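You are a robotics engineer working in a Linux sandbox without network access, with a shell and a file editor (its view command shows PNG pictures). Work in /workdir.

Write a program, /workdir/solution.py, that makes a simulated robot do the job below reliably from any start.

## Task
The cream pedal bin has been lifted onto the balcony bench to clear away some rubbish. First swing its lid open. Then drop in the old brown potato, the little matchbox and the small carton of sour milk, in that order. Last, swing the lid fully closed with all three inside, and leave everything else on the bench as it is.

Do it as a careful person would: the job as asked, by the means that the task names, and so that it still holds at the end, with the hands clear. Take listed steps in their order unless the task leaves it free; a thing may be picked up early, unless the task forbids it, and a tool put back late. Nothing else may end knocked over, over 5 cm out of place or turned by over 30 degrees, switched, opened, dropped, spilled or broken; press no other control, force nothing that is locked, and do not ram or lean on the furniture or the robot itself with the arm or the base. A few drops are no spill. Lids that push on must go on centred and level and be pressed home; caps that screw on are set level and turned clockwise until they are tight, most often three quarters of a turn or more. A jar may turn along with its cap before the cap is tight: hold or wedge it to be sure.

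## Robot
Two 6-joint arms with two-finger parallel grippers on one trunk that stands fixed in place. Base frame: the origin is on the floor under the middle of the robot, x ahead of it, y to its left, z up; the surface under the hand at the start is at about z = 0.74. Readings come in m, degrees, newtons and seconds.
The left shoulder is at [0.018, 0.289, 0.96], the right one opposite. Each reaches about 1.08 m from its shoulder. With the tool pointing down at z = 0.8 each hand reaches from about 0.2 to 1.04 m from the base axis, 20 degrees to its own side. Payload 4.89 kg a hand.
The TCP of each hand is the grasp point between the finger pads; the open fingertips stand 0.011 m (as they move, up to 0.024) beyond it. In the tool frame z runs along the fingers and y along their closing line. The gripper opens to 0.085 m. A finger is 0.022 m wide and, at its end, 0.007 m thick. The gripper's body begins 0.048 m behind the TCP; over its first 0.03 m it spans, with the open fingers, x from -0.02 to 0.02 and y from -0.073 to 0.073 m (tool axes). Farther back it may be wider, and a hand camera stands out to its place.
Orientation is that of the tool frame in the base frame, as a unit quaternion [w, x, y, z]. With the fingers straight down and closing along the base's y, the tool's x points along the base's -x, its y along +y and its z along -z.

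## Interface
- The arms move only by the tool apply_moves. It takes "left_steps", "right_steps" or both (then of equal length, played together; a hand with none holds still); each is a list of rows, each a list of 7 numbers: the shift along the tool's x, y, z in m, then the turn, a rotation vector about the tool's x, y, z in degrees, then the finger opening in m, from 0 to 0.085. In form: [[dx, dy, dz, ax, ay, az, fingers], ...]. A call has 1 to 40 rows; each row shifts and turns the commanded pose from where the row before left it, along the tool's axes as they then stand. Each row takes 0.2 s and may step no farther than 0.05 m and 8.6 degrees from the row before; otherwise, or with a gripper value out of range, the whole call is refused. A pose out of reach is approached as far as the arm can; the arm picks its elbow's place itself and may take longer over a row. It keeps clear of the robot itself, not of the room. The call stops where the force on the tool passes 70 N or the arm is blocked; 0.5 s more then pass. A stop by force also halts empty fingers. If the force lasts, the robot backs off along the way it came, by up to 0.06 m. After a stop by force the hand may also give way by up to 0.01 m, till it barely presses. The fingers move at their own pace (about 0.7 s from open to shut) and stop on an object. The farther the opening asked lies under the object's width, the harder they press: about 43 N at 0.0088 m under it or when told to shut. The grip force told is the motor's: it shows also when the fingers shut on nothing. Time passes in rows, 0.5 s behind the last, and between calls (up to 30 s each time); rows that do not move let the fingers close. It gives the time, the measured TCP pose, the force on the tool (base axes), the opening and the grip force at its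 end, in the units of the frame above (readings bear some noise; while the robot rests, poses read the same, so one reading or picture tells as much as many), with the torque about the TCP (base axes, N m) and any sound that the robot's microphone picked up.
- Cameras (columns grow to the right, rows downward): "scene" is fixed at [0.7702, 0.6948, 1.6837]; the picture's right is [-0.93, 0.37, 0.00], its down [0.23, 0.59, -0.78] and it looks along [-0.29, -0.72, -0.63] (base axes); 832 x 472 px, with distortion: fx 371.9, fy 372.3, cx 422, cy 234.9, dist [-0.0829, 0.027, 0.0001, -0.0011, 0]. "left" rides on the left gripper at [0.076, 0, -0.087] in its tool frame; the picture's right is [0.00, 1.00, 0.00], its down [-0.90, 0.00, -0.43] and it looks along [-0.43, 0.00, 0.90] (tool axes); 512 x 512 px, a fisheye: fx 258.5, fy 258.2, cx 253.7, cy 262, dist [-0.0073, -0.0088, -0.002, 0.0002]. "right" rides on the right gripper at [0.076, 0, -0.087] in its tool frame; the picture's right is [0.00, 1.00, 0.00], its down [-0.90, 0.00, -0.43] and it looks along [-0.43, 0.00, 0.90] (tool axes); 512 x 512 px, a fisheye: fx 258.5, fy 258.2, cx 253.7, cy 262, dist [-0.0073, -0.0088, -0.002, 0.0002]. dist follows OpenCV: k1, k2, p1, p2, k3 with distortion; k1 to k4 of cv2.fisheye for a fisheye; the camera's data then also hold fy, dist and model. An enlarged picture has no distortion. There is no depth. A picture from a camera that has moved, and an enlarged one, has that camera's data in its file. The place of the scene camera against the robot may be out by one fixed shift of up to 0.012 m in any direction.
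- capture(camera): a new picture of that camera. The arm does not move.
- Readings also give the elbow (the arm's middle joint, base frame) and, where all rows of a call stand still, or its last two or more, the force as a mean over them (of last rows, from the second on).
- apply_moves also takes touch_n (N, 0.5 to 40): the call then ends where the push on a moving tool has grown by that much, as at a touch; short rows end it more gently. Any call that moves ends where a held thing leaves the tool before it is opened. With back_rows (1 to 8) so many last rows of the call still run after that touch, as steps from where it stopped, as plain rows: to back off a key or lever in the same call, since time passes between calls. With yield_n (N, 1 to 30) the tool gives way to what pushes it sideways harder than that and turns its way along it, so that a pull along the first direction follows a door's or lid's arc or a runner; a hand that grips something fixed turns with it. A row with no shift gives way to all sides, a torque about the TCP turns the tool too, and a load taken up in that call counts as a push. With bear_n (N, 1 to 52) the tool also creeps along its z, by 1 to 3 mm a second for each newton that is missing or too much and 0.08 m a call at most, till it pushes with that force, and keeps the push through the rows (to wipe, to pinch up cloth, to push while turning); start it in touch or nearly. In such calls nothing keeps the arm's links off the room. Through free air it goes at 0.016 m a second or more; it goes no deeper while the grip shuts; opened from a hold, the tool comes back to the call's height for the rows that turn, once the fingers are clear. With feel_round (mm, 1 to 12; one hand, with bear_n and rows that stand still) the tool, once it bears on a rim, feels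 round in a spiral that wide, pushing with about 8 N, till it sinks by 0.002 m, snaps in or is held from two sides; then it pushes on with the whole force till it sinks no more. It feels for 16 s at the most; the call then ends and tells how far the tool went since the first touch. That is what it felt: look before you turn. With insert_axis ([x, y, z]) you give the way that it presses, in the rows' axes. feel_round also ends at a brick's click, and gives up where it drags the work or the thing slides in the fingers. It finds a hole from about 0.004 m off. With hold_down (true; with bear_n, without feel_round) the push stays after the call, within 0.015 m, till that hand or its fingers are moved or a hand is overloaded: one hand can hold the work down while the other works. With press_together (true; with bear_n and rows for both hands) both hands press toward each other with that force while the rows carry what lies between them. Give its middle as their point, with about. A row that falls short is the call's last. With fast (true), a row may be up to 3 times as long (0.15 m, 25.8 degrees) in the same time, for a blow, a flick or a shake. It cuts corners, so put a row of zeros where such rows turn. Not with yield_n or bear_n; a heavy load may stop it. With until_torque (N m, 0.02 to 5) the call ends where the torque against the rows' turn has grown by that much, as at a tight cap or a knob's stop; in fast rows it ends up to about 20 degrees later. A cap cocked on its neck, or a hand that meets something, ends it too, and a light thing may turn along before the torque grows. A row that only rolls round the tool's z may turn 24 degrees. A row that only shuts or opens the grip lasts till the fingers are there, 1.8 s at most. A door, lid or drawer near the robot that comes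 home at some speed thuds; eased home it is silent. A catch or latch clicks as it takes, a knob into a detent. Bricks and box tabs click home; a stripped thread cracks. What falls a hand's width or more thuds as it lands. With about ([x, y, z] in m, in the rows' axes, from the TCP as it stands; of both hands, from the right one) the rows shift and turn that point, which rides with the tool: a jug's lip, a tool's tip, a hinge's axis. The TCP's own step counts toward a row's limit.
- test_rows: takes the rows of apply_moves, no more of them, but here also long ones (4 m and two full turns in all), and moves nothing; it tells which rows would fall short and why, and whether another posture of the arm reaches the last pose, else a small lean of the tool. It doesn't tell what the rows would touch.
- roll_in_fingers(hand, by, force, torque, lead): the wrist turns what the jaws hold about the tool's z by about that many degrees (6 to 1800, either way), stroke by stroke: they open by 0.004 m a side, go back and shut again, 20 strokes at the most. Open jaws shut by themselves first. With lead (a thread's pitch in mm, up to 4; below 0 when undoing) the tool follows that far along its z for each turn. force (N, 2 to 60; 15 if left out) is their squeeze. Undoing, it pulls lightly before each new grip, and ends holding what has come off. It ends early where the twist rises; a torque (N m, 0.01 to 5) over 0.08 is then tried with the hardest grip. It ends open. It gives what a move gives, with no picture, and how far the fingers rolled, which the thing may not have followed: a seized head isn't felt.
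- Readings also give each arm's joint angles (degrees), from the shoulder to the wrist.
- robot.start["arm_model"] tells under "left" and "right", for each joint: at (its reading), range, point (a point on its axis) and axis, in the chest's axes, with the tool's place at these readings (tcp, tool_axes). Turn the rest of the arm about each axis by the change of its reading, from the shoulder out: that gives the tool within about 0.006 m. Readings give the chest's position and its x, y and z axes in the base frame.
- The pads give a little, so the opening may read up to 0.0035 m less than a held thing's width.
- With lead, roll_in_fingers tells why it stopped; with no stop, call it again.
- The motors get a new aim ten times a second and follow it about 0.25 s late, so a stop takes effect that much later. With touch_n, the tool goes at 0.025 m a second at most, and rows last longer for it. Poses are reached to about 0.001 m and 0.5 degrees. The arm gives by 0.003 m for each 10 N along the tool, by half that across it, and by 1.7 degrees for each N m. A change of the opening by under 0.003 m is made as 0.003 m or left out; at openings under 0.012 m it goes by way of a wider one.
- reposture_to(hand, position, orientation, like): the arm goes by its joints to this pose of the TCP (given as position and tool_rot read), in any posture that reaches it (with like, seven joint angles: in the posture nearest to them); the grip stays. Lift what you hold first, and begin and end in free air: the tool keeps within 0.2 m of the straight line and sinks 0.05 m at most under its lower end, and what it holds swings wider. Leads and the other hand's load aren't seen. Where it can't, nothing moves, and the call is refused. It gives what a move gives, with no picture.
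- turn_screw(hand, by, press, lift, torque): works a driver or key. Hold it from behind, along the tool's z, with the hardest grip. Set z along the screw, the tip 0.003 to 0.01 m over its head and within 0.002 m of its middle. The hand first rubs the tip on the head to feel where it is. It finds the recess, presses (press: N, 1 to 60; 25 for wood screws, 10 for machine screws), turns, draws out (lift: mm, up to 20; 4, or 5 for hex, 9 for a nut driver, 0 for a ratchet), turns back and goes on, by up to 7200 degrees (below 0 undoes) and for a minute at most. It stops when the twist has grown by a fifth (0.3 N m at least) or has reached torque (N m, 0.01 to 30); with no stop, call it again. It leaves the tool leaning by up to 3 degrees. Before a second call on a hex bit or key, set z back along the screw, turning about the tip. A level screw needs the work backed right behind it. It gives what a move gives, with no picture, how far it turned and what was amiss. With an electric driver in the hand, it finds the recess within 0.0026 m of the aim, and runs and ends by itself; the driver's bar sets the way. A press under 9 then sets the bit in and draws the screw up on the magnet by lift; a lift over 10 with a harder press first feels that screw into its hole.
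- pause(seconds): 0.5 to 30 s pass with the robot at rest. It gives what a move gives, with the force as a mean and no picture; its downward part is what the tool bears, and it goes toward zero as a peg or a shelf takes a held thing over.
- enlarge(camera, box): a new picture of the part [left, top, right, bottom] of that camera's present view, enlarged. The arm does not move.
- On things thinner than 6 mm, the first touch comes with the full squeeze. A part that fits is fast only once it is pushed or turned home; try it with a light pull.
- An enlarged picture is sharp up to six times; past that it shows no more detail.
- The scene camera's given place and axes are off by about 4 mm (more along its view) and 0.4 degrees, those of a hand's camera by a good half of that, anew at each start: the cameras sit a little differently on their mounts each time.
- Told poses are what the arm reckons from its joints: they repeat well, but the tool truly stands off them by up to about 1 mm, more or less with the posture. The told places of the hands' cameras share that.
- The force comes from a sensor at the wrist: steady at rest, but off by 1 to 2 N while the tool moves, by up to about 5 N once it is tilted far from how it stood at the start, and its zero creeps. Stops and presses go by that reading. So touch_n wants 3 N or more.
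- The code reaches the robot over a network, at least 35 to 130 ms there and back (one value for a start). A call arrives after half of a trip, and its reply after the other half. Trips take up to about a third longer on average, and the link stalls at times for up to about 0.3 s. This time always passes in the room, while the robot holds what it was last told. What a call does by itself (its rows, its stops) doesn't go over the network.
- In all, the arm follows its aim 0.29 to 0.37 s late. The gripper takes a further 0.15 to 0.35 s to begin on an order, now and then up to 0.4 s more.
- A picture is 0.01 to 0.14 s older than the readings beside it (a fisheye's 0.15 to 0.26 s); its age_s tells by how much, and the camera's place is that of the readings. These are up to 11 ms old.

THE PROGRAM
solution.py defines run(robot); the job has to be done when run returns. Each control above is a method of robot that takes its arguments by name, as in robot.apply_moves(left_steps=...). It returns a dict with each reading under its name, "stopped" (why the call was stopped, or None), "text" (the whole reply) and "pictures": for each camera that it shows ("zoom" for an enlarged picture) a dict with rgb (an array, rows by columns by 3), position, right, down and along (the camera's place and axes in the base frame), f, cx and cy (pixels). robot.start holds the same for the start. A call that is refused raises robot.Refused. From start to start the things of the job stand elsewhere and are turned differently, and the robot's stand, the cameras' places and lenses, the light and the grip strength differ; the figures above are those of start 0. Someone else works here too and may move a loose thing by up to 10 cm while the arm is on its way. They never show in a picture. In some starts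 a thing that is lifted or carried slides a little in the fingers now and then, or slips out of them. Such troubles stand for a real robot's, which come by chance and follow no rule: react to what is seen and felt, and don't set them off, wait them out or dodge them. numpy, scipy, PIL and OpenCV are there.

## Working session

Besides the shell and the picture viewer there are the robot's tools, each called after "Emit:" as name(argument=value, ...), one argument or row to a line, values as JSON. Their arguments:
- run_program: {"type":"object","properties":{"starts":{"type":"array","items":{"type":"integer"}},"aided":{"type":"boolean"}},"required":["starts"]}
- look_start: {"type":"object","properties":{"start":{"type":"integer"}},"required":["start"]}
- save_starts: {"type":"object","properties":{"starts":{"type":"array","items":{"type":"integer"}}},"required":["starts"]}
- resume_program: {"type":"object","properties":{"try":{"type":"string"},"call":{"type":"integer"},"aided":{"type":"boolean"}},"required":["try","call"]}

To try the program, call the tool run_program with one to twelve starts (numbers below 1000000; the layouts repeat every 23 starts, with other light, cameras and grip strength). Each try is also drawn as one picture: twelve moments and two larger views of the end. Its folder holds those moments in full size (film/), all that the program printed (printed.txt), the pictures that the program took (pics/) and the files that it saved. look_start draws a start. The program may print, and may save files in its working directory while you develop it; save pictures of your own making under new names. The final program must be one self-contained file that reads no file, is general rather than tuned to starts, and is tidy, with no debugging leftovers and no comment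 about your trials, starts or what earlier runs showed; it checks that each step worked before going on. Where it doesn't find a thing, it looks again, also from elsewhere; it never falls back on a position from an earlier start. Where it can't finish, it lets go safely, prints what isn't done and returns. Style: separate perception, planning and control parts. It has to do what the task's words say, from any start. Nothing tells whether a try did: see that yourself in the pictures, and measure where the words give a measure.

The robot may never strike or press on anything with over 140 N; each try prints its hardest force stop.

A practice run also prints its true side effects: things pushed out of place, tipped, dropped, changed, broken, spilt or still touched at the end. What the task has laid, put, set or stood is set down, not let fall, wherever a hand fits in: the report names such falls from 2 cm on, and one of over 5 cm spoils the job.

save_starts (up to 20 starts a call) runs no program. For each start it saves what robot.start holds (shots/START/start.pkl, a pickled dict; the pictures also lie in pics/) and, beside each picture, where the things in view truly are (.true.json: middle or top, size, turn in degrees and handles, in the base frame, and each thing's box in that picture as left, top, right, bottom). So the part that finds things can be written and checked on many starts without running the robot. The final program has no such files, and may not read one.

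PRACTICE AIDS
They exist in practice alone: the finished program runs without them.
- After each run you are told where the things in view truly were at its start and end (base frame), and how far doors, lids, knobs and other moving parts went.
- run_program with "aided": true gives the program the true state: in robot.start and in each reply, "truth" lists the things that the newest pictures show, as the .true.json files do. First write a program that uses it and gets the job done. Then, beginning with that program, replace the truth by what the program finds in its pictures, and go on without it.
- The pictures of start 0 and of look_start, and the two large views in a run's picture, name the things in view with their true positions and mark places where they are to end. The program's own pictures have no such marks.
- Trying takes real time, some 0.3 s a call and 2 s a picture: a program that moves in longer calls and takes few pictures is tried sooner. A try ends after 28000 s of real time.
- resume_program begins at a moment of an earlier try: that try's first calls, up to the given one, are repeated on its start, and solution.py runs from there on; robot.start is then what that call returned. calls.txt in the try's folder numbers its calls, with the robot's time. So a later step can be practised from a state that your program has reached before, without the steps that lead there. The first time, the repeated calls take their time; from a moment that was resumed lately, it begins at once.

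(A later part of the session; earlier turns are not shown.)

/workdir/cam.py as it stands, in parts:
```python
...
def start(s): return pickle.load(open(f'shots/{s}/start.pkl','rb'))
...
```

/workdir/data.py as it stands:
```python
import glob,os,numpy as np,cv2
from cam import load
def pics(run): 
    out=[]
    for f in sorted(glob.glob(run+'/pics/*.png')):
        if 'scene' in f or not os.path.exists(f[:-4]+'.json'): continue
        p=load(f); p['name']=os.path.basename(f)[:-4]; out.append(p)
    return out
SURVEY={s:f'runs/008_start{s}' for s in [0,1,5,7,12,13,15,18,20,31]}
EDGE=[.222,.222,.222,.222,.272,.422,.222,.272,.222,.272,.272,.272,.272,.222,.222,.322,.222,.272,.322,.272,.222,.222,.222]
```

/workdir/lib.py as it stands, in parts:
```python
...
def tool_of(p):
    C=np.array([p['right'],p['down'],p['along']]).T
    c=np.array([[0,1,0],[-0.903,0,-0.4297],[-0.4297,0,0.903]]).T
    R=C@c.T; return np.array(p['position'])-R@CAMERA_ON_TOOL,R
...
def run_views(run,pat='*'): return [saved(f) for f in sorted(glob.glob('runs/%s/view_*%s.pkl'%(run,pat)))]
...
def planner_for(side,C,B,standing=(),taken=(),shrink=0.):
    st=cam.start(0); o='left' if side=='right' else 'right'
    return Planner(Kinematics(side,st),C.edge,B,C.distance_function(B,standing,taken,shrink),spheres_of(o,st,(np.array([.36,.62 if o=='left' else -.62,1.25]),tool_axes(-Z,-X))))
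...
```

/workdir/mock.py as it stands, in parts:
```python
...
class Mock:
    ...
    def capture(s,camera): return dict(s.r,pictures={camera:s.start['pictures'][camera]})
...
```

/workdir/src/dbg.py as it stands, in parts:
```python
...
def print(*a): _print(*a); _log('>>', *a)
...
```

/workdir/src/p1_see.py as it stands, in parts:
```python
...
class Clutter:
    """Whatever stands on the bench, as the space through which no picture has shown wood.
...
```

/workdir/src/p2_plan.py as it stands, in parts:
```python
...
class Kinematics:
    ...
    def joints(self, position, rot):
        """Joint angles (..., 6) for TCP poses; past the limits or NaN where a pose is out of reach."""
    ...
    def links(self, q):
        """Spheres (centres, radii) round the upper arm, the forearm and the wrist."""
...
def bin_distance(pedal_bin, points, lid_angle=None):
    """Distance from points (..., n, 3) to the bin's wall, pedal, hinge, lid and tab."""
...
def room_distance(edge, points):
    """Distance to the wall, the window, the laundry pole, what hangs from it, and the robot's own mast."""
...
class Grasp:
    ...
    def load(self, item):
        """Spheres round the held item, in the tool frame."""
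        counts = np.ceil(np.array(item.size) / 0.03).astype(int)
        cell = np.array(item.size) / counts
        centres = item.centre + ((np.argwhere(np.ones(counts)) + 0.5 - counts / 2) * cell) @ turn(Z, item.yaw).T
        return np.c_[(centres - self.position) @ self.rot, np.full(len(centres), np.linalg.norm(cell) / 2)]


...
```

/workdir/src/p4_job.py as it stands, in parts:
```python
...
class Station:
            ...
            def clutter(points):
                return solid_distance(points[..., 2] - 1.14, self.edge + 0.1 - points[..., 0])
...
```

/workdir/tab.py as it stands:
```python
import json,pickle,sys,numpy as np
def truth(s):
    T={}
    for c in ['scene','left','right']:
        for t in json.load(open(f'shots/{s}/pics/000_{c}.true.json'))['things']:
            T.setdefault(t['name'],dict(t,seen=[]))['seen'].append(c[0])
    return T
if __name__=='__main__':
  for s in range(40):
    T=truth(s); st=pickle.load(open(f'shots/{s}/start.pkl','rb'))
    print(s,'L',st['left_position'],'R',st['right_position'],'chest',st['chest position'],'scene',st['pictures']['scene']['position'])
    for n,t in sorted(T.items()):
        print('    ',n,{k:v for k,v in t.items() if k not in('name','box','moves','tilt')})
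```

```bash
cd /workdir && ls runs/016_start9/view* | sed 's/.*view_//; s/.pkl//' | tr '\n' ' '; cat > t31.py <<'EOF'
from lib import *
V=run_views('016_start9'); W=[v for v in V if 'survey' in v.name]; B=V[9].bin; e=V[9].edge
pic=pickle.load(open([v.name for v in V if 'pick_up' in v.name][0],'rb'))[0]
pos,R=tool_of(pic); C=Clutter(W[:7],B,e); P=planner_for('left',C,B)
q=P.arm.joints(np.array([.6898,.3124,.8054]),R); print(q.round(1),R.round(2))
for name,(c,r) in zip(('upper','fore','wrist'),P.arm.links(q)):
    for p,rr in zip(c,r): print(name,p.round(3),'clutter %.3f bin %.3f room %.3f bench %.3f'%(P.clutter(p[None])[0]-rr,bin_distance(B,p[None])[0]-rr,room_distance(e,p[None])[0]-rr,p[2]-rr-.74))
EOF
python3 t31.py; cut -c1-150 runs/016_start9/log.txt | sed -n '22,60p' | grep -v shut-finger
```

```text
005_survey 007_survey 009_survey 011_survey 014_survey 016_survey 018_survey 020_measure_bin 022_measure_bin 025_pick_up 030_pick_up 037_drag 039_pick_up 044_pick_up 051_drag 053_pick_up 060_drag 062_pick_up 070_pick_up 077_drag 079_pick_up 085_mouth_is_in_place 092_measure_bin 094_measure_bin [  -7.8   33.4  120.   181.7   76.1 -111.2] [[ 0.3   0.82  0.49]
 [ 0.95 -0.24 -0.18]
 [-0.03  0.52 -0.85]]
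upper [0.06 0.42 0.86] clutter 0.280 bin 0.427 room 0.312 bench 0.050
upper [0.06 0.42 0.98] clutter 0.280 bin 0.451 room 0.312 bench 0.170
upper [0.08  0.271 0.96 ] clutter 0.396 bin 0.373 room 0.193 bench 0.158
upper [0.113 0.276 1.011] clutter 0.373 bin 0.356 room 0.215 bench 0.209
upper [0.147 0.28  1.061] clutter 0.336 bin 0.326 room 0.238 bench 0.259
upper [0.18  0.285 1.112] clutter 0.305 bin 0.297 room 0.263 bench 0.310
upper [0.213 0.289 1.163] clutter 0.296 bin 0.275 room 0.290 bench 0.361
upper [0.246 0.294 1.213] clutter 0.286 bin 0.264 room 0.317 bench 0.411
upper [0.279 0.299 1.264] clutter 0.320 bin 0.263 room 0.316 bench 0.462
upper [0.312 0.303 1.315] clutter 0.358 bin 0.273 room 0.317 bench 0.513
upper [0.294 0.432 1.315] clutter 0.247 bin 0.342 room 0.297 bench 0.513
upper [0.304 0.363 1.315] clutter 0.305 bin 0.301 room 0.348 bench 0.513
fore [0.293 0.445 1.315] clutter 0.252 bin 0.364 room 0.300 bench 0.527
fore [0.312 0.447 1.276] clutter 0.203 bin 0.333 room 0.290 bench 0.488
fore [0.331 0.45  1.237] clutter 0.155 bin 0.304 room 0.281 bench 0.449
fore [0.351 0.453 1.198] clutter 0.120 bin 0.279 room 0.276 bench 0.410
fore [0.37  0.455 1.159] clutter 0.104 bin 0.257 room 0.277 bench 0.371
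fore [0.389 0.458 1.12 ] clutter 0.099 bin 0.240 room 0.284 bench 0.332
fore [0.409 0.461 1.081] clutter 0.096 bin 0.229 room 0.297 bench 0.293
fore [0.428 0.463 1.042] clutter 0.094 bin 0.221 room 0.314 bench 0.254
fore [0.447 0.466 1.003] clutter 0.074 bin 0.213 room 0.336 bench 0.215
fore [0.467 0.469 0.965] clutter 0.033 bin 0.206 room 0.360 bench 0.177
wrist [0.463 0.496 0.965] clutter 0.034 bin 0.234 room 0.343 bench 0.179
wrist [0.471 0.441 0.965] clutter 0.038 bin 0.182 room 0.371 bench 0.179
wrist [0.478 0.387 0.965] clutter 0.066 bin 0.131 room 0.364 bench 0.179
wrist [0.467 0.341 0.955] clutter 0.098 bin 0.100 room 0.375 bench 0.169
wrist [0.502 0.345 0.974] clutter 0.105 bin 0.083 room 0.340 bench 0.188
wrist [0.536 0.35  0.993] clutter 0.109 bin 0.071 room 0.306 bench 0.207
wrist [0.561 0.358 1.029] clutter 0.085 bin 0.071 room 0.282 bench 0.244
wrist [0.579 0.352 0.998] clutter 0.067 bin 0.059 room 0.264 bench 0.213
wrist [0.597 0.346 0.967] clutter 0.049 bin 0.049 room 0.246 bench 0.182
wrist [0.615 0.339 0.935] clutter 0.032 bin 0.040 room 0.228 bench 0.150
  close matchbox ([0.699, 0.323, 0.748], 113, 'm0.78', ([-3.0, -3.0, 0.0], -1)) 
  #37 dragged [-0.077, 0.064, 0.0]
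  #37 NO WAY
  #38 Drag left merit 0.019 tilt 32 w 0.000 o 0.000
  close matchbox ([0.699, 0.324, 0.748], 113, 'm0.84', ([-3.0, -2.0, 0.0], -1)) 
   #41 stopped in row 24 (left hand): the arm was blocked (forearm on something outside); the com [] [0.688, 0.3143, 0.8055] [0.3605, -0.6203, 1.2501]
>> Matchbox: stopped in row 24 (left hand): the arm was blocked (forearm on something outside); the commanded pose is now the measured one.
  #42 NO WAY
  #43 Drag left merit 0.019 tilt 32 w 0.000 o 0.000
  close matchbox ([0.699, 0.324, 0.748], 113, 'm0.83', ([-3.0, -2.0, 0.0], -1)) 
   #47 stopped in row 5 (left hand): the arm was blocked (forearm on something outside); the comm [] [0.6886, 0.3147, 0.8043] [0.3606, -0.6204, 1.2499
  close matchbox ([0.7, 0.323, 0.748], 113, 'm0.77', ([-2.0, -3.0, 0.0], -1)) 
  #51 dragged [-0.077, 0.064, 0.0]
  #51 NO WAY
  #52 Drag left merit 0.019 tilt 29 w 0.000 o 0.000
  close matchbox ([0.701, 0.325, 0.748], 113, 'm0.81', ([-1.0, -1.0, 0.0], -1)) 
   #56 stopped in row 22 (left hand): the arm was blocked (forearm on something outside); the com [] [0.6919, 0.3181, 0.7967] [0.3604, -0.6205, 1.2499
  close matchbox ([0.699, 0.324, 0.748], 113, 'm0.78', ([-3.0, -2.0, 0.0], -1)) 
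  #60 dragged [-0.094, 0.034, 0.0]
  #60 NO WAY
  #61 Drag left merit 0.020 tilt 30 w 0.000 o 0.000
  close matchbox ([0.702, 0.325, 0.748], 113, 'm0.82', ([-0.0, -1.0, 0.0], -1)) 
```

View /workdir/runs/016_start9/film.png

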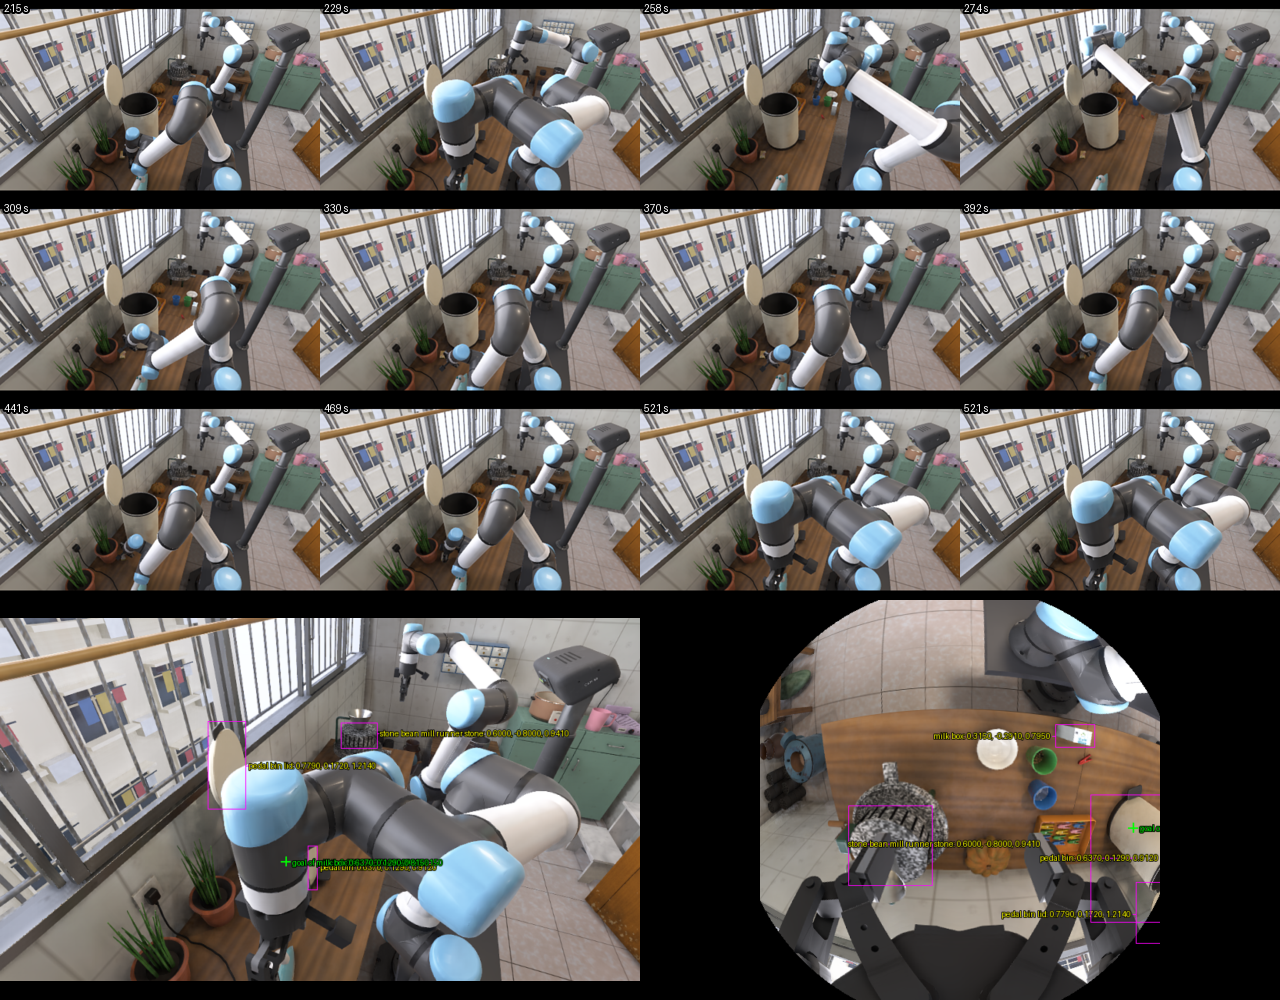

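```bash
cd /workdir && ls runs/016_start9/film | tr '\n' ' '; sed -n '88,96p' runs/016_start9/calls.txt | tr '\n' ';'; head -3 runs/016_start9/calls.txt; cat > solution.py <<'EOF'
def run(robot):
    print({k: v for k, v in robot.start.items() if k.startswith('left') or k == 'stopped'})
    robot.capture(camera='scene')
    robot.enlarge(camera='scene', box=[250, 270, 520, 472])
    robot.capture(camera='right')
EOF
```

```text
00_215s.png 01_229s.png 02_258s.png 03_274s.png 04_309s.png 05_330s.png 06_370s.png 07_392s.png 08_441s.png 09_469s.png 10_521s.png 11_521s.png 88 281.0 s capture;89 292.1 s apply_moves;90 298.5 s apply_moves;91 298.5 s capture;92 300.2 s apply_moves;93 306.6 s apply_moves;94 308.8 s apply_moves;95 312.8 s apply_moves;96 312.9 s capture;1 2.2 s apply_moves
2 6.0 s apply_moves
3 8.0 s apply_moves
```

```bash
cd /workdir && wc -l src/*.py && cat build.sh && cat src/p0_head.py && cat src/p2_plan.py
```

```text
   85 src/dbg.py
   49 src/dev1.py
   25 src/dev2.py
    1 src/edges.py
  145 src/p0_head.py
  488 src/p1_see.py
  507 src/p2_plan.py
  124 src/p3_hand.py
  397 src/p4_job.py
   21 src/resume.py
 1842 total
#!/bin/bash
cd /workdir
cat src/p0_head.py src/p1_see.py <(echo; echo) src/p2_plan.py <(echo; echo) src/p3_hand.py src/p4_job.py > solution.py
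[ "$1" = dbg ] && cat src/dbg.py >> solution.py
python3 -m py_compile solution.py && wc -l solution.py
"""Open the pedal bin, drop in the potato, the matchbox and the milk carton, and shut it again.

Perception finds the bench, the bin and the rubbish in the cameras' pictures.
Planning turns that into collision-free arm paths, grasps and lid swings.
Control plays the plans and checks every step before the next one begins.
"""
import heapq
import itertools
from dataclasses import dataclass, replace
from functools import cached_property, reduce

import cv2
import numpy as np
from scipy import ndimage, optimize
from scipy.spatial import ConvexHull
from scipy.spatial.transform import Rotation

# ======================================================================================
# Dimensions (m, degrees) and small geometry helpers
# ======================================================================================

BENCH_Z = 0.74
BENCH_DEPTH = 0.60
WALL_BEHIND_EDGE = 0.622        # the room's fixtures, measured from the bench's front edge
WINDOW_BEHIND_EDGE = 0.665
SILL_Z = 1.16
POLE_BEHIND_EDGE = 0.374        # the laundry pole runs along the bench, overhead
POLE_Z = 1.62
HANGER_FROM_Y = 0.76            # a peg ring hangs from it beyond the bench's left end
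HANGER_Z = 1.25

BIN_RADIUS = 0.125
BIN_INNER_RADIUS = 0.115
RIM_Z = BENCH_Z + 0.345
HINGE_Z = RIM_Z + 0.004
LID_RADIUS = 0.126
LID_HEIGHT = 0.033
LID_OPEN = 94.0
TAB_REACH = 0.145               # from the lid's middle to the tab's outer edge
TAB_HALF_WIDTH = 0.036
TAB_ABOVE_HINGE = 0.002

JAWS_OPEN = 0.085

X, Y, Z = np.eye(3)


class Trouble(Exception):
    """A step could not be planned or did not work."""


def unit(v):
    v = np.asarray(v, float)
    return v / np.linalg.norm(v, axis=-1, keepdims=True)


def heading(degrees):
    """Level unit vector(s) at that angle from the base's x."""
    a = np.radians(degrees)
    return np.stack([np.cos(a), np.sin(a), np.zeros_like(a)], -1)


def turn(axis, degrees):
    return Rotation.from_rotvec(np.asarray(axis, float) * np.radians(degrees)).as_matrix()


def tool_axes(along, camera_side):
    """Tool frame(s) with the fingers pointing `along` and the camera toward `camera_side`."""
    z = unit(along)
    x = unit(camera_side - z * np.sum(camera_side * z, -1, keepdims=True))
    x, z = np.broadcast_arrays(x, z)
    return np.stack([x, np.cross(z, x), z], -1)


def angle_between(rot_a, rot_b):
    cosine = (np.sum(rot_a * rot_b, axis=(-2, -1)) - 1) / 2
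    return np.degrees(np.arccos(np.clip(cosine, -1, 1)))


@dataclass
class Bin:
    """The pedal bin: its axis, the direction of tab and pedal, and the lid's angle."""
    x: float
    y: float
    facing: float
    lid: float = 0.0

    @property
    def foot(self):
        return np.array([self.x, self.y, BENCH_Z])

    @property
    def hinge(self):
        return np.array([self.x, self.y, HINGE_Z]) - LID_RADIUS * heading(self.facing)

    def lid_axes(self, angle=None):
        """Columns: from the hinge to the tab, along the hinge, out of the lid's top."""
        a = np.radians(self.lid if angle is None else angle)[..., None]
        front = heading(self.facing)
        out, up = front * np.cos(a) + Z * np.sin(a), Z * np.cos(a) - front * np.sin(a)
        return np.stack([out, np.cross(up, out), up], -1)


@dataclass(frozen=True)
class Kind:
    """One piece of rubbish: its shape and how it may be gripped."""
    name: str
    rests: tuple                # length, width and height in each way that it can lie; the usual one first
    rounded: bool
    squeeze: float              # how far under its width the jaws are told to shut


POTATO = Kind("potato", ((0.083, 0.058, 0.053),), True, 0.012)
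MATCHBOX = Kind("matchbox", ((0.055, 0.036, 0.016), (0.055, 0.016, 0.036), (0.036, 0.016, 0.055)), False, 0.007)
CARTON = Kind("milk carton", ((0.06, 0.04, 0.11), (0.11, 0.06, 0.04), (0.11, 0.04, 0.06)), False, 0.007)
RUBBISH = (POTATO, MATCHBOX, CARTON)


@dataclass
class Item:
    """A piece of rubbish as it lies; `yaw` is the direction of its length."""
    kind: Kind
    centre: np.ndarray
    yaw: float
    size: tuple
    match: float = 0.0

    @property
    def outline(self):
        """Points whose convex hull is the item."""
        points = np.array(list(itertools.product((-1, 1), repeat=3)), float)
        if self.kind.rounded:
            points = unit([p for p in itertools.product((-1, -0.4, 0, 0.4, 1), repeat=3) if 1 in np.abs(p)])
        return self.centre + (points * self.size / 2) @ turn(Z, self.yaw).T

    def lies_like(self, other, leeway=1.0):
        turned = abs((self.yaw - other.yaw + 90) % 180 - 90)
        return (self.size == other.size and np.linalg.norm(self.centre - other.centre) < 0.007 * leeway
                and turned < (12 if self.kind.rounded else 7) * leeway)

    def beside(self, points):
        """Level distance of points from the item's footprint."""
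        over = np.abs((points - self.centre) @ turn(Z, self.yaw)) - np.array(self.size) / 2
        return np.linalg.norm(np.maximum(over[..., :2], 0), axis=-1)

# ======================================================================================
# Planning: kinematics, clearances, routes, grasps and the lid's swing
# ======================================================================================

class Kinematics:
    """Closed-form model of one arm, elbow up. The left arm mirrors the right one."""

    UPPER, FORE, SIDE, WRIST, TOOL = 0.425, 0.392, 0.134, 0.100, 0.242
    LOW = np.array([-120.0, -60.0, 12.0, -58.0, 14.0, -168.0])
    HIGH = np.array([120.0, 100.0, 155.0, 265.0, 166.0, 168.0])

    def __init__(self, side, start):
        self.mirror = np.array([1.0, 1.0 if side == "right" else -1.0, 1.0])
        base = np.add(start["chest position"], start["arm_model"][side]["point"][0])
        self.shoulder = base * self.mirror

    def _flip(self, rot):
        return rot * self.mirror[:, None] * self.mirror[None, :]

    def joints(self, position, rot):
        """Joint angles (..., 6) for TCP poses; past the limits or NaN where a pose is out of reach."""
        rot = self._flip(np.asarray(rot))
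        z = rot[..., 2]
        w = np.asarray(position) * self.mirror - self.TOOL * z - self.shoulder
        z, x = np.broadcast_to(z, w.shape), np.broadcast_to(rot[..., 0], w.shape)
        with np.errstate(invalid="ignore", divide="ignore"):
            pan = np.arctan2(w[..., 1], w[..., 0]) - np.arcsin(self.SIDE / np.hypot(w[..., 0], w[..., 1]))
            ahead = heading(np.degrees(pan))
            swivel = np.arccos(np.clip(np.sum(z * np.cross(Z, ahead), -1), -1, 1))
            pitch = np.arctan2(-np.sum(z * ahead, -1), -z[..., 2])
            link = ahead * np.cos(pitch)[..., None] - Z * np.sin(pitch)[..., None]
            roll = np.arctan2(np.sum(x * np.cross(link, z), -1), -np.sum(x * link, -1))
            w = w - self.WRIST * link
            out, up = np.sum(w * ahead, -1), w[..., 2]
            stretch = (out ** 2 + up ** 2 - self.UPPER ** 2 - self.FORE ** 2) / (2 * self.UPPER * self.FORE)
            bend = np.arccos(np.clip(stretch, -1, 1))
            lean = np.arctan2(out, up) - np.arctan2(self.FORE * np.sin(bend), self.UPPER + self.FORE * np.cos(bend))
        return np.degrees(np.stack([pan, lean, bend, lean + bend - pitch, swivel, roll], -1))

    def slack(self, q):
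        """Degrees left to the nearest joint limit; negative where there is no such posture."""
        return np.nan_to_num(np.minimum(q - self.LOW, self.HIGH - q).min(-1), nan=-1.0)

    def _chain(self, q):
        _, lean, bend, wrist, swivel, roll = np.moveaxis(np.radians(q)[..., None], -2, 0)
        ahead = heading(q[..., 0])
        side = np.cross(Z, ahead)
        elbow = self.shoulder + self.UPPER * (np.sin(lean) * ahead + np.cos(lean) * Z)
        fore = elbow + self.FORE * (np.sin(lean + bend) * ahead + np.cos(lean + bend) * Z)
        pitch = lean + bend - wrist
        link = np.cos(pitch) * ahead - np.sin(pitch) * Z
        z = np.cos(swivel) * side - np.sin(swivel) * (np.sin(pitch) * ahead + np.cos(pitch) * Z)
        x = np.sin(roll) * np.cross(link, z) - np.cos(roll) * link
        centre = fore + self.SIDE * side + self.WRIST * link
        return side, elbow, fore, link, centre, np.stack([x, np.cross(z, x), z], -1)

    def pose(self, q):
        *_, centre, rot = self._chain(q)
        return (centre + self.TOOL * rot[..., 2]) * self.mirror, self._flip(rot)

    def links(self, q):
        """Spheres (centres, radii) round the upper arm, the forearm and the wrist."""
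        side, elbow, fore, link, centre, rot = self._chain(q)
        shoulder = np.broadcast_to(self.shoulder, elbow.shape)

        def spheres(*capsules):
            centres = [a + (b - a) * t for a, b, _, n in capsules for t in np.linspace(0, 1, n)]
            radii = [r for _, _, r, n in capsules for _ in range(n)]
            return np.stack(centres, -2) * self.mirror, np.array(radii)

        return (spheres((shoulder - 0.10 * Z, shoulder + 0.02 * Z, 0.07, 2),
                        (shoulder + 0.15 * side, elbow + 0.15 * side, 0.062, 8),
                        (elbow + 0.02 * side, elbow + 0.09 * side, 0.062, 2)),
                spheres((elbow + 0.007 * side, fore + 0.007 * side, 0.048, 10)),
                spheres((fore - 0.02 * side, fore + 0.09 * side, 0.046, 3),
                        (centre - 0.12 * link, centre - 0.04 * link, 0.046, 3),
                        (centre - 0.02 * rot[..., 2], centre + 0.09 * rot[..., 2], 0.045, 4)))


def fingertip_reach(opening):
    """How far the fingertips stand beyond the TCP at an opening."""
    return 0.024 - 0.013 * (opening / JAWS_OPEN) ** 2.4


def finger_spheres(opening):
    """Rows x, y, z, radius in the tool frame, round the two pads."""
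    tip, half = fingertip_reach(opening), opening / 2
    return np.array([(x, s * (half + r), z, r) for s in (-1, 1) for x in (-0.006, 0.006)
                     for z, r in ((tip - 0.005, 0.005), (tip - 0.016, 0.006), (tip - 0.029, 0.008))])


def gripper_spheres(opening):
    """Rows x, y, z, radius in the tool frame, round linkage, body, camera and back box."""
    half = opening / 2
    linkage = [(0, s * y, z, r) for s in (-1, 1)
               for y, z, r in ((half + 0.012, -0.032, 0.017), (0.028 + 0.65 * half, -0.056, 0.021),
                               (0.040 + 0.33 * half, -0.080, 0.022))]
    return np.array(linkage + [(0, 0, -0.070, 0.028), (0, 0, -0.105, 0.042), (0, 0, -0.135, 0.042),
                               (0.082, 0, -0.102, 0.024), (0.055, 0, -0.117, 0.014),
                               (-0.042, 0, -0.095, 0.022), (-0.042, 0, -0.118, 0.022)])


def placed(spheres, position, rot):
    return position[..., None, :] + spheres[:, :3] @ np.swapaxes(rot, -1, -2), spheres[:, 3]


def joined(*groups):
    return np.concatenate([g[0] for g in groups], -2), np.concatenate([g[1] for g in groups])


def sphere_gap(a, b):
    """Least gap between two groups of spheres."""
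    (p, p_radii), (q, q_radii) = ((np.float32(centres), np.float32(radii)) for centres, radii in (a, b))
    square = np.sum(p ** 2, -1)[..., :, None] + np.sum(q ** 2, -1)[..., None, :] - 2 * p @ np.swapaxes(q, -1, -2)
    return ((np.sqrt(np.abs(square)) - q_radii).min(-1) - p_radii).min(-1)


def solid_distance(*overshoots):
    """Signed distance to a solid, from how far a point lies past each of its faces."""
    outside = np.sqrt(sum(np.maximum(over, 0) ** 2 for over in overshoots))
    return outside + np.minimum(reduce(np.maximum, overshoots), 0)


def bin_distance(pedal_bin, points, lid_angle=None):
    """Distance from points (..., n, 3) to the bin's wall, pedal, hinge, lid and tab."""
    front = heading(pedal_bin.facing)
    u, v, h = np.moveaxis((points - pedal_bin.foot) @ np.stack([front, np.cross(Z, front), Z], -1), -1, 0)
    r, rim = np.hypot(u, v), RIM_Z - BENCH_Z
    a, b, c = np.moveaxis((points - pedal_bin.hinge) @ pedal_bin.lid_axes(lid_angle), -1, 0)
    lid_r = np.hypot(a - LID_RADIUS, b)
    return np.minimum.reduce([
        solid_distance(np.maximum(r - BIN_RADIUS, BIN_INNER_RADIUS - r), h - rim),
        solid_distance(np.abs(u - 0.15) - 0.03, np.abs(v) - 0.045, h - 0.05),
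        solid_distance(np.abs(u + 0.128) - 0.01, np.abs(v) - 0.04, np.abs(h - rim) - 0.02),
        np.maximum(solid_distance(lid_r - LID_RADIUS, np.maximum(-c - 0.004, c - LID_HEIGHT)),
                   (lid_r - LID_RADIUS + c - 0.008) / np.sqrt(2)),
        solid_distance(np.abs(a - LID_RADIUS - TAB_REACH + 0.015) - 0.015, np.abs(b) - TAB_HALF_WIDTH,
                       np.abs(c - TAB_ABOVE_HINGE) - 0.003)])


def room_distance(edge, points):
    """Distance to the wall, the window, the laundry pole, what hangs from it, and the robot's own mast."""
    x, y, z = np.moveaxis(points, -1, 0)
    return np.minimum.reduce([
        solid_distance(edge + WALL_BEHIND_EDGE - x, z - SILL_Z),
        edge + WINDOW_BEHIND_EDGE - x,
        np.hypot(x - edge - POLE_BEHIND_EDGE, z - POLE_Z) - 0.03,
        solid_distance(HANGER_FROM_Y - y, np.abs(x - edge - POLE_BEHIND_EDGE) - 0.2, HANGER_Z - z),
        solid_distance(np.hypot(x + 0.08, y) - 0.06, z - 1.5),
        np.linalg.norm(points - (-0.05, 0.0, 1.53), axis=-1) - 0.14,
        1.85 - z])


@dataclass
class Planner:
    """Clearances and routes for one arm, as the world stands now."""
    arm: Kinematics
    edge: float                 # x of the bench's front edge
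    bin: Bin
    clutter: object             # function: points -> distance to the things on the bench
    other_arm: tuple            # spheres
    opening: float = JAWS_OPEN
    load: np.ndarray = None     # spheres of what the hand holds, in the tool frame

    def clearance(self, q, lid_angle=None, fingers_touch=None):
        """Least gap (m) at postures q. `fingers_touch` ("lid", "bench") exempts the pads from that."""
        usable = self.arm.slack(q) >= 0
        lid_angle = np.broadcast_to(self.bin.lid if lid_angle is None else lid_angle, usable.shape)[usable]
        q, gaps = q[usable], np.full(usable.shape, -1.0)
        gaps[usable] = np.concatenate([[]] + [self._gaps(q[i:i + 150], lid_angle[i:i + 150], fingers_touch)
                                              for i in range(0, len(q), 150)])
        return gaps

    def _gaps(self, q, lid_angle, fingers_touch):
        position, rot = self.arm.pose(q)
        upper, fore, wrist = self.arm.links(q)
        tips = finger_spheres(self.opening)
        tips = tips if self.load is None else np.vstack([tips, self.load])
        hand = placed(np.vstack([gripper_spheres(self.opening), tips]), position, rot)
< truncated lines 342-396 >
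... | (away.min(1) < 0.08)))

            if is_free(q_start, q_goal):
                return ends
            nodes = self._waypoints(q_start, q_goal, count, rng)
            nodes = nodes[self.clearance(nodes) >= margin]
            nodes = np.vstack([ends, nodes[self._keeps_off_floor(nodes)]])
            path = self._search(nodes, is_free)
            if path is not None:
                return nodes[path]
        return None

    def _search(self, nodes, is_free, budget=500):
        """A* from node 0 to node 1; an edge is checked only when it is about to be used."""
        cost = self.effort(nodes[:, None], nodes[None]) + 0.05
        queue, paths = [(0.0, 0.0, 0, None)], {}
        while queue and budget > 0:
            _, so_far, node, parent = heapq.heappop(queue)
            if node in paths:
                continue
            if parent is not None:
                budget -= 1
                if not is_free(nodes[parent], nodes[node]):
                    continue
            paths[node] = paths.get(parent, []) + [node]
            if node == 1:
                return paths[node]
            for other in {1, *np.argsort(cost[node])[1:16]} - paths.keys():
                total = so_far + cost[node, other]
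                heapq.heappush(queue, (total + 1.5 * cost[other, 1], total, other, node))
        return None


CAMERA_ON_TOOL = np.array([0.076, 0.0, -0.087])


def plan_views(planner, eye, target, camera_yaw=180.0, count=1200):
    """(cost, posture), best first, that put the hand's camera near `eye` with `target` in clear view."""
    rng = np.random.default_rng(1)
    spread = rng.choice([0.0, 0.02, 0.05, 0.10], (count, 1))
    shift = rng.normal(0, 1, (count, 3)) * spread
    sight = unit(target - eye - shift)
    along = unit(sight + rng.normal(0, 1, (count, 3)) * (0.05 + 1.5 * spread))
    yaw = rng.normal(0, 1, count) * rng.choice([10, 60], count)
    rot = tool_axes(along, heading(camera_yaw + yaw))
    q = planner.arm.joints(eye + shift - rot @ CAMERA_ON_TOOL, rot)
    cost = np.linalg.norm(shift, axis=1) + 0.2 * np.linalg.norm(along - sight, axis=1) + 0.0005 * np.abs(yaw)
    usable = (planner.clearance(q) > 0.03) & (planner.arm.slack(q) > 4) & (np.sum(along * sight, 1) > 0.93)
    return [(cost[i], q[i]) for i in np.argsort(cost) if usable[i]]


GRASP_STANDOFF = 0.11           # the hand takes its last look from this far back


@dataclass
class Grasp:
    position: np.ndarray
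    rot: np.ndarray
    width: float                # of the item between the pads
    opening: float              # of the jaws on the way in

    @property
    def standoff(self):
        return self.position - GRASP_STANDOFF * self.rot[:, 2]

    def load(self, item):
        """Spheres round the held item, in the tool frame."""
        counts = np.ceil(np.array(item.size) / 0.03).astype(int)
        cell = np.array(item.size) / counts
        centres = item.centre + ((np.argwhere(np.ones(counts)) + 0.5 - counts / 2) * cell) @ turn(Z, item.yaw).T
        return np.c_[(centres - self.position) @ self.rot, np.full(len(centres), np.linalg.norm(cell) / 2)]


def fingertip_depths(rot, opening):
    """How far the lowest corner of either fingertip lies under the TCP: the higher finger, the lower one."""
    middle = fingertip_reach(opening) * -rot[..., 2, 2] + 0.011 * np.abs(rot[..., 2, 0])
    return middle - opening / 2 * np.abs(rot[..., 2, 1]), middle + (opening / 2 + 0.007) * np.abs(rot[..., 2, 1])


def plan_grasps(planner, item, q_now):
    """Usable grasps as (merit, grasp), the best first."""
    if item.kind.rounded:
        skews, leans = (0, -12, 12, -25, 25, -40, 40), (0, -10, 10, -20, 20)
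    else:
        skews, leans = (0, 90), (0, -4, 4, -8, 8, -12, 12, -18, 18)
    tilt, lean, flip = (a.ravel() for a in np.meshgrid(np.arange(-60, 61, 7.5), leans, (-1, 1)))
    found = []
    for skew, play in itertools.product(skews, (0.030, 0.018)):
        across = heading(item.yaw + skew + 90)
        width = np.ptp(item.outline @ across)
        opening = min(width + play, JAWS_OPEN)
        if opening < width + 0.011:
            continue
        rot = (Rotation.from_rotvec(np.outer(tilt, across), degrees=True).as_matrix()
               @ tool_axes(-Z, flip[:, None] * np.cross(across, Z))
               @ Rotation.from_rotvec(np.outer(lean, X), degrees=True).as_matrix())
        higher_tip, lower_tip = fingertip_depths(rot, width)
        height = np.maximum(max(item.size[2] / 2, item.size[2] - 0.028),
                            np.maximum(lower_tip, fingertip_depths(rot, opening)[1]) + 0.003)
        position = item.centre + (BENCH_Z + height - item.centre[2])[:, None] * Z
        position -= ((height - item.size[2] / 2).clip(0, 0.03) * (item.size[2] < 0.03))[:, None] * rot[..., 2] * (1, 1, 0)
        way_in = position[:, None] - np.linspace(0, GRASP_STANDOFF, 7)[:, None] * rot[:, None, :, 2]
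        q = planner.arm.joints(way_in, rot[:, None])
        slack = planner.arm.slack(q).min(1)
        gap, worth_testing = np.zeros(len(q)), (slack > 2) & (height - higher_tip < item.size[2] - 0.005)
        gap[worth_testing] = replace(planner, opening=opening).path_clearance(
            q[worth_testing], 0.002, fingers_touch="bench")[:, -1]
        merit = (np.minimum(gap, 0.015) + 0.0005 * np.minimum(slack, 12) + 0.4 * (opening - width)
                 - 0.00015 * np.abs(tilt) - 0.0006 * np.abs(lean) - 0.004 * planner.effort(q[:, -1], q_now)
                 - (0.0003 * abs(skew) if item.kind.rounded else 0.15 * (width - min(item.size[:2]))))
        found += [(merit[i], Grasp(position[i], rot[i], width, opening)) for i in np.flatnonzero(gap > 0.002)]
    return sorted(found, key=lambda entry: -entry[0])


@dataclass
class Drag(Grasp):
    """Shut fingers that bear on an item's top and draw it along the bench."""
    shift: np.ndarray


def plan_drags(planner, item, count=10000):
    """Usable drags as (merit, drag), the best first: those that bring the item into the open."""
    def room(points):
        to_edges = BENCH_DEPTH / 2 - np.abs(points[..., 0] - planner.edge - BENCH_DEPTH / 2)
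        return np.minimum.reduce([planner.clutter(points), bin_distance(planner.bin, points), to_edges])

    shifts = np.array([length * heading(angle) for length in (0.05, 0.075, 0.1) for angle in range(0, 360, 10)])
    rooms = room(item.outline + np.linspace(0, 1, 6)[:, None, None] * shifts[:, None, None]).min(-1)
    gains = np.where(rooms.min(1) > min(rooms[0, 0], 0.01) - 0.004, np.minimum(rooms[:, -1], 0.07) - rooms[0, 0], 0)
    if gains.max() < 0.01:
        return []
    rng = np.random.default_rng(4)
    chosen = rng.choice(np.flatnonzero(gains > 0.6 * gains.max()), count)
    shift = shifts[chosen]
    rot = tool_axes(rng.normal(0, 0.6, shift.shape) * (1, 1, 0) - Z, heading(rng.uniform(0, 360, count)))
    lowest_corner = (rot @ (-np.sign(rot[:, 2]) * (0.011, 0.007, fingertip_reach(0.0)))[..., None])[..., 0]
    position = item.centre + item.size[2] / 2 * Z - lowest_corner
    drawn, back = np.array([(0, 0), (0, 0.3), (0, 0.6), (0, 1), (0.5, 0), (1, 0), (1, 0.5), (1, 1)]).T[..., None]
    way = position[:, None] + drawn * shift[:, None] - back * GRASP_STANDOFF * rot[:, None, :, 2]
    q = planner.arm.joints(way, rot[:, None])
    gap = replace(planner, opening=0.0).path_clearance(q, 0.002, fingers_touch="bench")[:, -1]
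    merit = np.minimum(gap, 0.015) + 0.2 * gains[chosen] - 0.01 * rot[:, 2, 2]
    usable = (gap > 0.002) & (planner.arm.slack(q).min(1) > 2)
    return [(merit[i], Drag(position[i], rot[i], 0.0, 0.0, shift[i])) for i in np.argsort(-merit) if usable[i]]


def plan_set_downs(planner, grasp, item, toward, count=800):
    """(merit, grasp, item), the best first: the same grasp and rest, moved to free wood near `toward`."""
    rng = np.random.default_rng(3)
    centre = np.c_[planner.edge + rng.uniform(0.08, 0.45, count), rng.uniform(-0.6, 0.6, count), np.full(count, item.centre[2])]
    yaw = rng.uniform(-180, 180, count)
    turned = Rotation.from_rotvec(np.outer(yaw, Z), degrees=True).as_matrix()
    position, rot = centre + turned @ (grasp.position - item.centre), turned @ grasp.rot
    way_in = position[:, None] - np.linspace(0, GRASP_STANDOFF, 4)[:, None] * rot[:, None, :, 2]
    q = planner.arm.joints(way_in, rot[:, None])
    gap = replace(planner, opening=grasp.opening).path_clearance(q, 0.01, fingers_touch="bench")[:, -1]
    room = np.minimum(planner.clutter(centre), bin_distance(planner.bin, centre))
    merit = np.minimum(room, 0.1) - 0.2 * np.linalg.norm(centre - toward, axis=1)
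    usable = (gap > 0.01) & (planner.arm.slack(q).min(1) > 3)
    return [(merit[i], replace(grasp, position=position[i], rot=rot[i]), replace(item, centre=centre[i], yaw=item.yaw + yaw[i]))
            for i in np.argsort(-merit) if usable[i]]


@dataclass
class Drop:
    """A straight way from above the bin down to where the hand lets go."""
    entry: np.ndarray
    release: np.ndarray
    rot: np.ndarray


def plan_drops(planner, q_now, count=1500):
    """Usable drops as (merit, drop), the best first: deep in the bin, upright and with room to spare."""
    rng = np.random.default_rng(2)
    slant = rng.normal(0, 1, (count, 3)) * rng.choice([0.0, 0.1, 0.3, 0.7], (count, 1)) * (1, 1, 0)
    rot = tool_axes(slant - Z, heading(rng.uniform(0, 360, count)))
    descent = slant * rng.choice([1.0, 0.5], (count, 1)) - Z
    centres, radii = placed(planner.load, np.zeros((count, 3)), rot)
    hang = (radii - centres[..., 2]).max(1)
    scatter = rng.normal(0, 1, (count, 3)) * rng.choice([0.004, 0.02], (count, 1)) * (1, 1, 0)
    mouth = planner.bin.foot + (RIM_Z - BENCH_Z) * Z - 0.018 * rot[..., 0] * (1, 1, 0) + scatter
    above = np.linspace(hang + 0.04, hang - 0.20, 14, axis=1)      # ends over whatever lies in the bin
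    way = mouth[:, None] - above[..., None] * descent[:, None]
    q = planner.arm.joints(way, rot[:, None])
    gap = planner.path_clearance(q, 0.012)
    slack = np.minimum.accumulate(planner.arm.slack(q), axis=1)
    inside = (above < hang[:, None] - 0.04) & (np.linalg.norm((way - planner.bin.foot)[..., :2], axis=-1) < 0.07)
    merit = (4 * np.minimum(gap, 0.024) - 0.3 * above + 0.001 * np.minimum(slack, 12)
             - (0.03 * np.linalg.norm(slant, axis=1) + 0.01 * planner.effort(q[:, 0], q_now))[:, None])
    merit = np.where(inside & (gap > 0.012) & (slack > 3), merit, -np.inf)
    return sorted(((merit[i, k], Drop(way[i, 0], way[i, k], rot[i]))
                   for i, k in enumerate(merit.argmax(1)) if np.isfinite(merit[i, k])), key=lambda entry: -entry[0])


FORK_STANDOFF = 0.05            # the jaws slide on and off the tab over this distance
FORK_SPREAD = 0.024             # and are opened by this much more while they do


def fork_poses(pedal_bin, lid_angle, yaw, tilt, flip, back=0.0):
    """TCP poses with the tab between the fingers (all arguments broadcast).

    The fingers point at the tab from `yaw` degrees beside the lid's middle line and `tilt` degrees
    above its plane, `back` short of their place; `flip` (+1, -1) chooses the camera's side.
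    """
    lid_angle, yaw, tilt, back = np.broadcast_arrays(np.asarray(lid_angle, float), yaw, np.radians(tilt), back)
    level = heading(yaw)
    along = -level * np.cos(tilt)[..., None] - Z * np.sin(tilt)[..., None]
    overlap = 0.012
    clear_of_rim = 2 * LID_RADIUS + 0.005 + overlap * np.abs(level[..., :1]) + 0.011 * np.abs(level[..., 1:2])
    on_tab = clear_of_rim * X + 0.017 * level[..., 1:2] * Y + TAB_ABOVE_HINGE * Z
    tcp = on_tab - along * (fingertip_reach(0.03) - overlap + back)[..., None]
    axes = pedal_bin.lid_axes(lid_angle)
    return pedal_bin.hinge + (axes @ tcp[..., None])[..., 0], axes @ tool_axes(along, flip * np.cross(Z, level))


@dataclass
class Swing:
    """A way to lead the lid by its tab, which lies loosely between the two fingers."""
    shut: np.ndarray            # the fork's yaw and tilt with the lid shut
    open: np.ndarray            # and with the lid open
    flip: int

    @property
    def gap(self):
        """The opening that cages the tab without gripping it."""
        return 0.020 + 0.032 * np.tan(np.radians(max(abs(self.shut[1]), abs(self.open[1]))))

    def poses(self, pedal_bin, lid_angle, back=0.0):
        share = np.asarray(lid_angle, float)[..., None] / LID_OPEN
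        yaw, tilt = np.moveaxis(self.shut * (1 - share) + self.open * share, -1, 0)
        return fork_poses(pedal_bin, lid_angle, yaw, tilt, self.flip, back)

    def angle_at(self, pedal_bin, position):
        """The lid's angle at which the swing comes nearest to that place of the TCP."""
        angles = np.linspace(0, LID_OPEN, 200)
        return angles[np.argmin(np.linalg.norm(self.poses(pedal_bin, angles)[0] - position, axis=1))]


def plan_swings(planner):
    """Usable swings as (merit, swing), the roomiest first."""
    planner = replace(planner, opening=0.055)
    slants = np.array([(yaw, tilt) for yaw in range(-100, 101, 10) for tilt in range(-40, 41, 10)
                       if abs(np.sin(np.radians(tilt)) * np.cos(np.radians(yaw))) < 0.27], float)

    def merit(q, lid_angle):
        gap = planner.clearance(q, lid_angle=lid_angle, fingers_touch="lid").min(-1)
        return np.where(gap > 0.004, np.minimum(gap, 0.025) + 0.0005 * np.minimum(planner.arm.slack(q).min(-1), 15), -1)

    def best_slants(lid_angle, flip, allowed):
        poses = fork_poses(planner.bin, lid_angle, allowed[:, :1], allowed[:, 1:], flip, np.linspace(0, FORK_STANDOFF, 3))
        value = merit(planner.arm.joints(*poses), lid_angle) - 0.00015 * np.abs(allowed[:, 1])
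        return [(value[i], allowed[i]) for i in np.argsort(-value)[:40] if value[i] > -0.5]

    found = []
    arc = np.linspace(0, LID_OPEN, 11)
    for flip in (-1, 1):
        pairs = itertools.product(best_slants(0.0, flip, slants[slants[:, 1] >= 0]), best_slants(LID_OPEN, flip, slants))
        options = [(min(a, b) + 0.2 * max(a, b) - 0.00008 * np.abs(shut - opened).sum(), Swing(shut, opened, flip))
                   for (a, shut), (b, opened) in pairs if abs(shut[0] - opened[0]) <= 70]
        options = sorted(options, key=lambda entry: -entry[0])[:400]
        if options:
            q = planner.arm.joints(*map(np.array, zip(*(swing.poses(planner.bin, arc) for _, swing in options))))
            smooth = np.nan_to_num(np.abs(np.diff(q, axis=1)).max((1, 2)), nan=360) < 30
            found += [(ends + between, swing) for (ends, swing), between, is_smooth
                      in zip(options, merit(q, arc), smooth) if between > 0 and is_smooth]
    return sorted(found, key=lambda entry: -entry[0])


def swing_angles(start, goal):
    """The lid's angle row by row: eased at both ends, and crawling where the lid comes home."""
    share = (1 - np.cos(np.linspace(0, np.pi, 41)[1:])) / 2
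    if goal > 0 or start < 6:
        return start + (goal - start) * share
    return np.r_[start + (6 - start) * share, np.linspace(6, 0, 41)[1:]]
```

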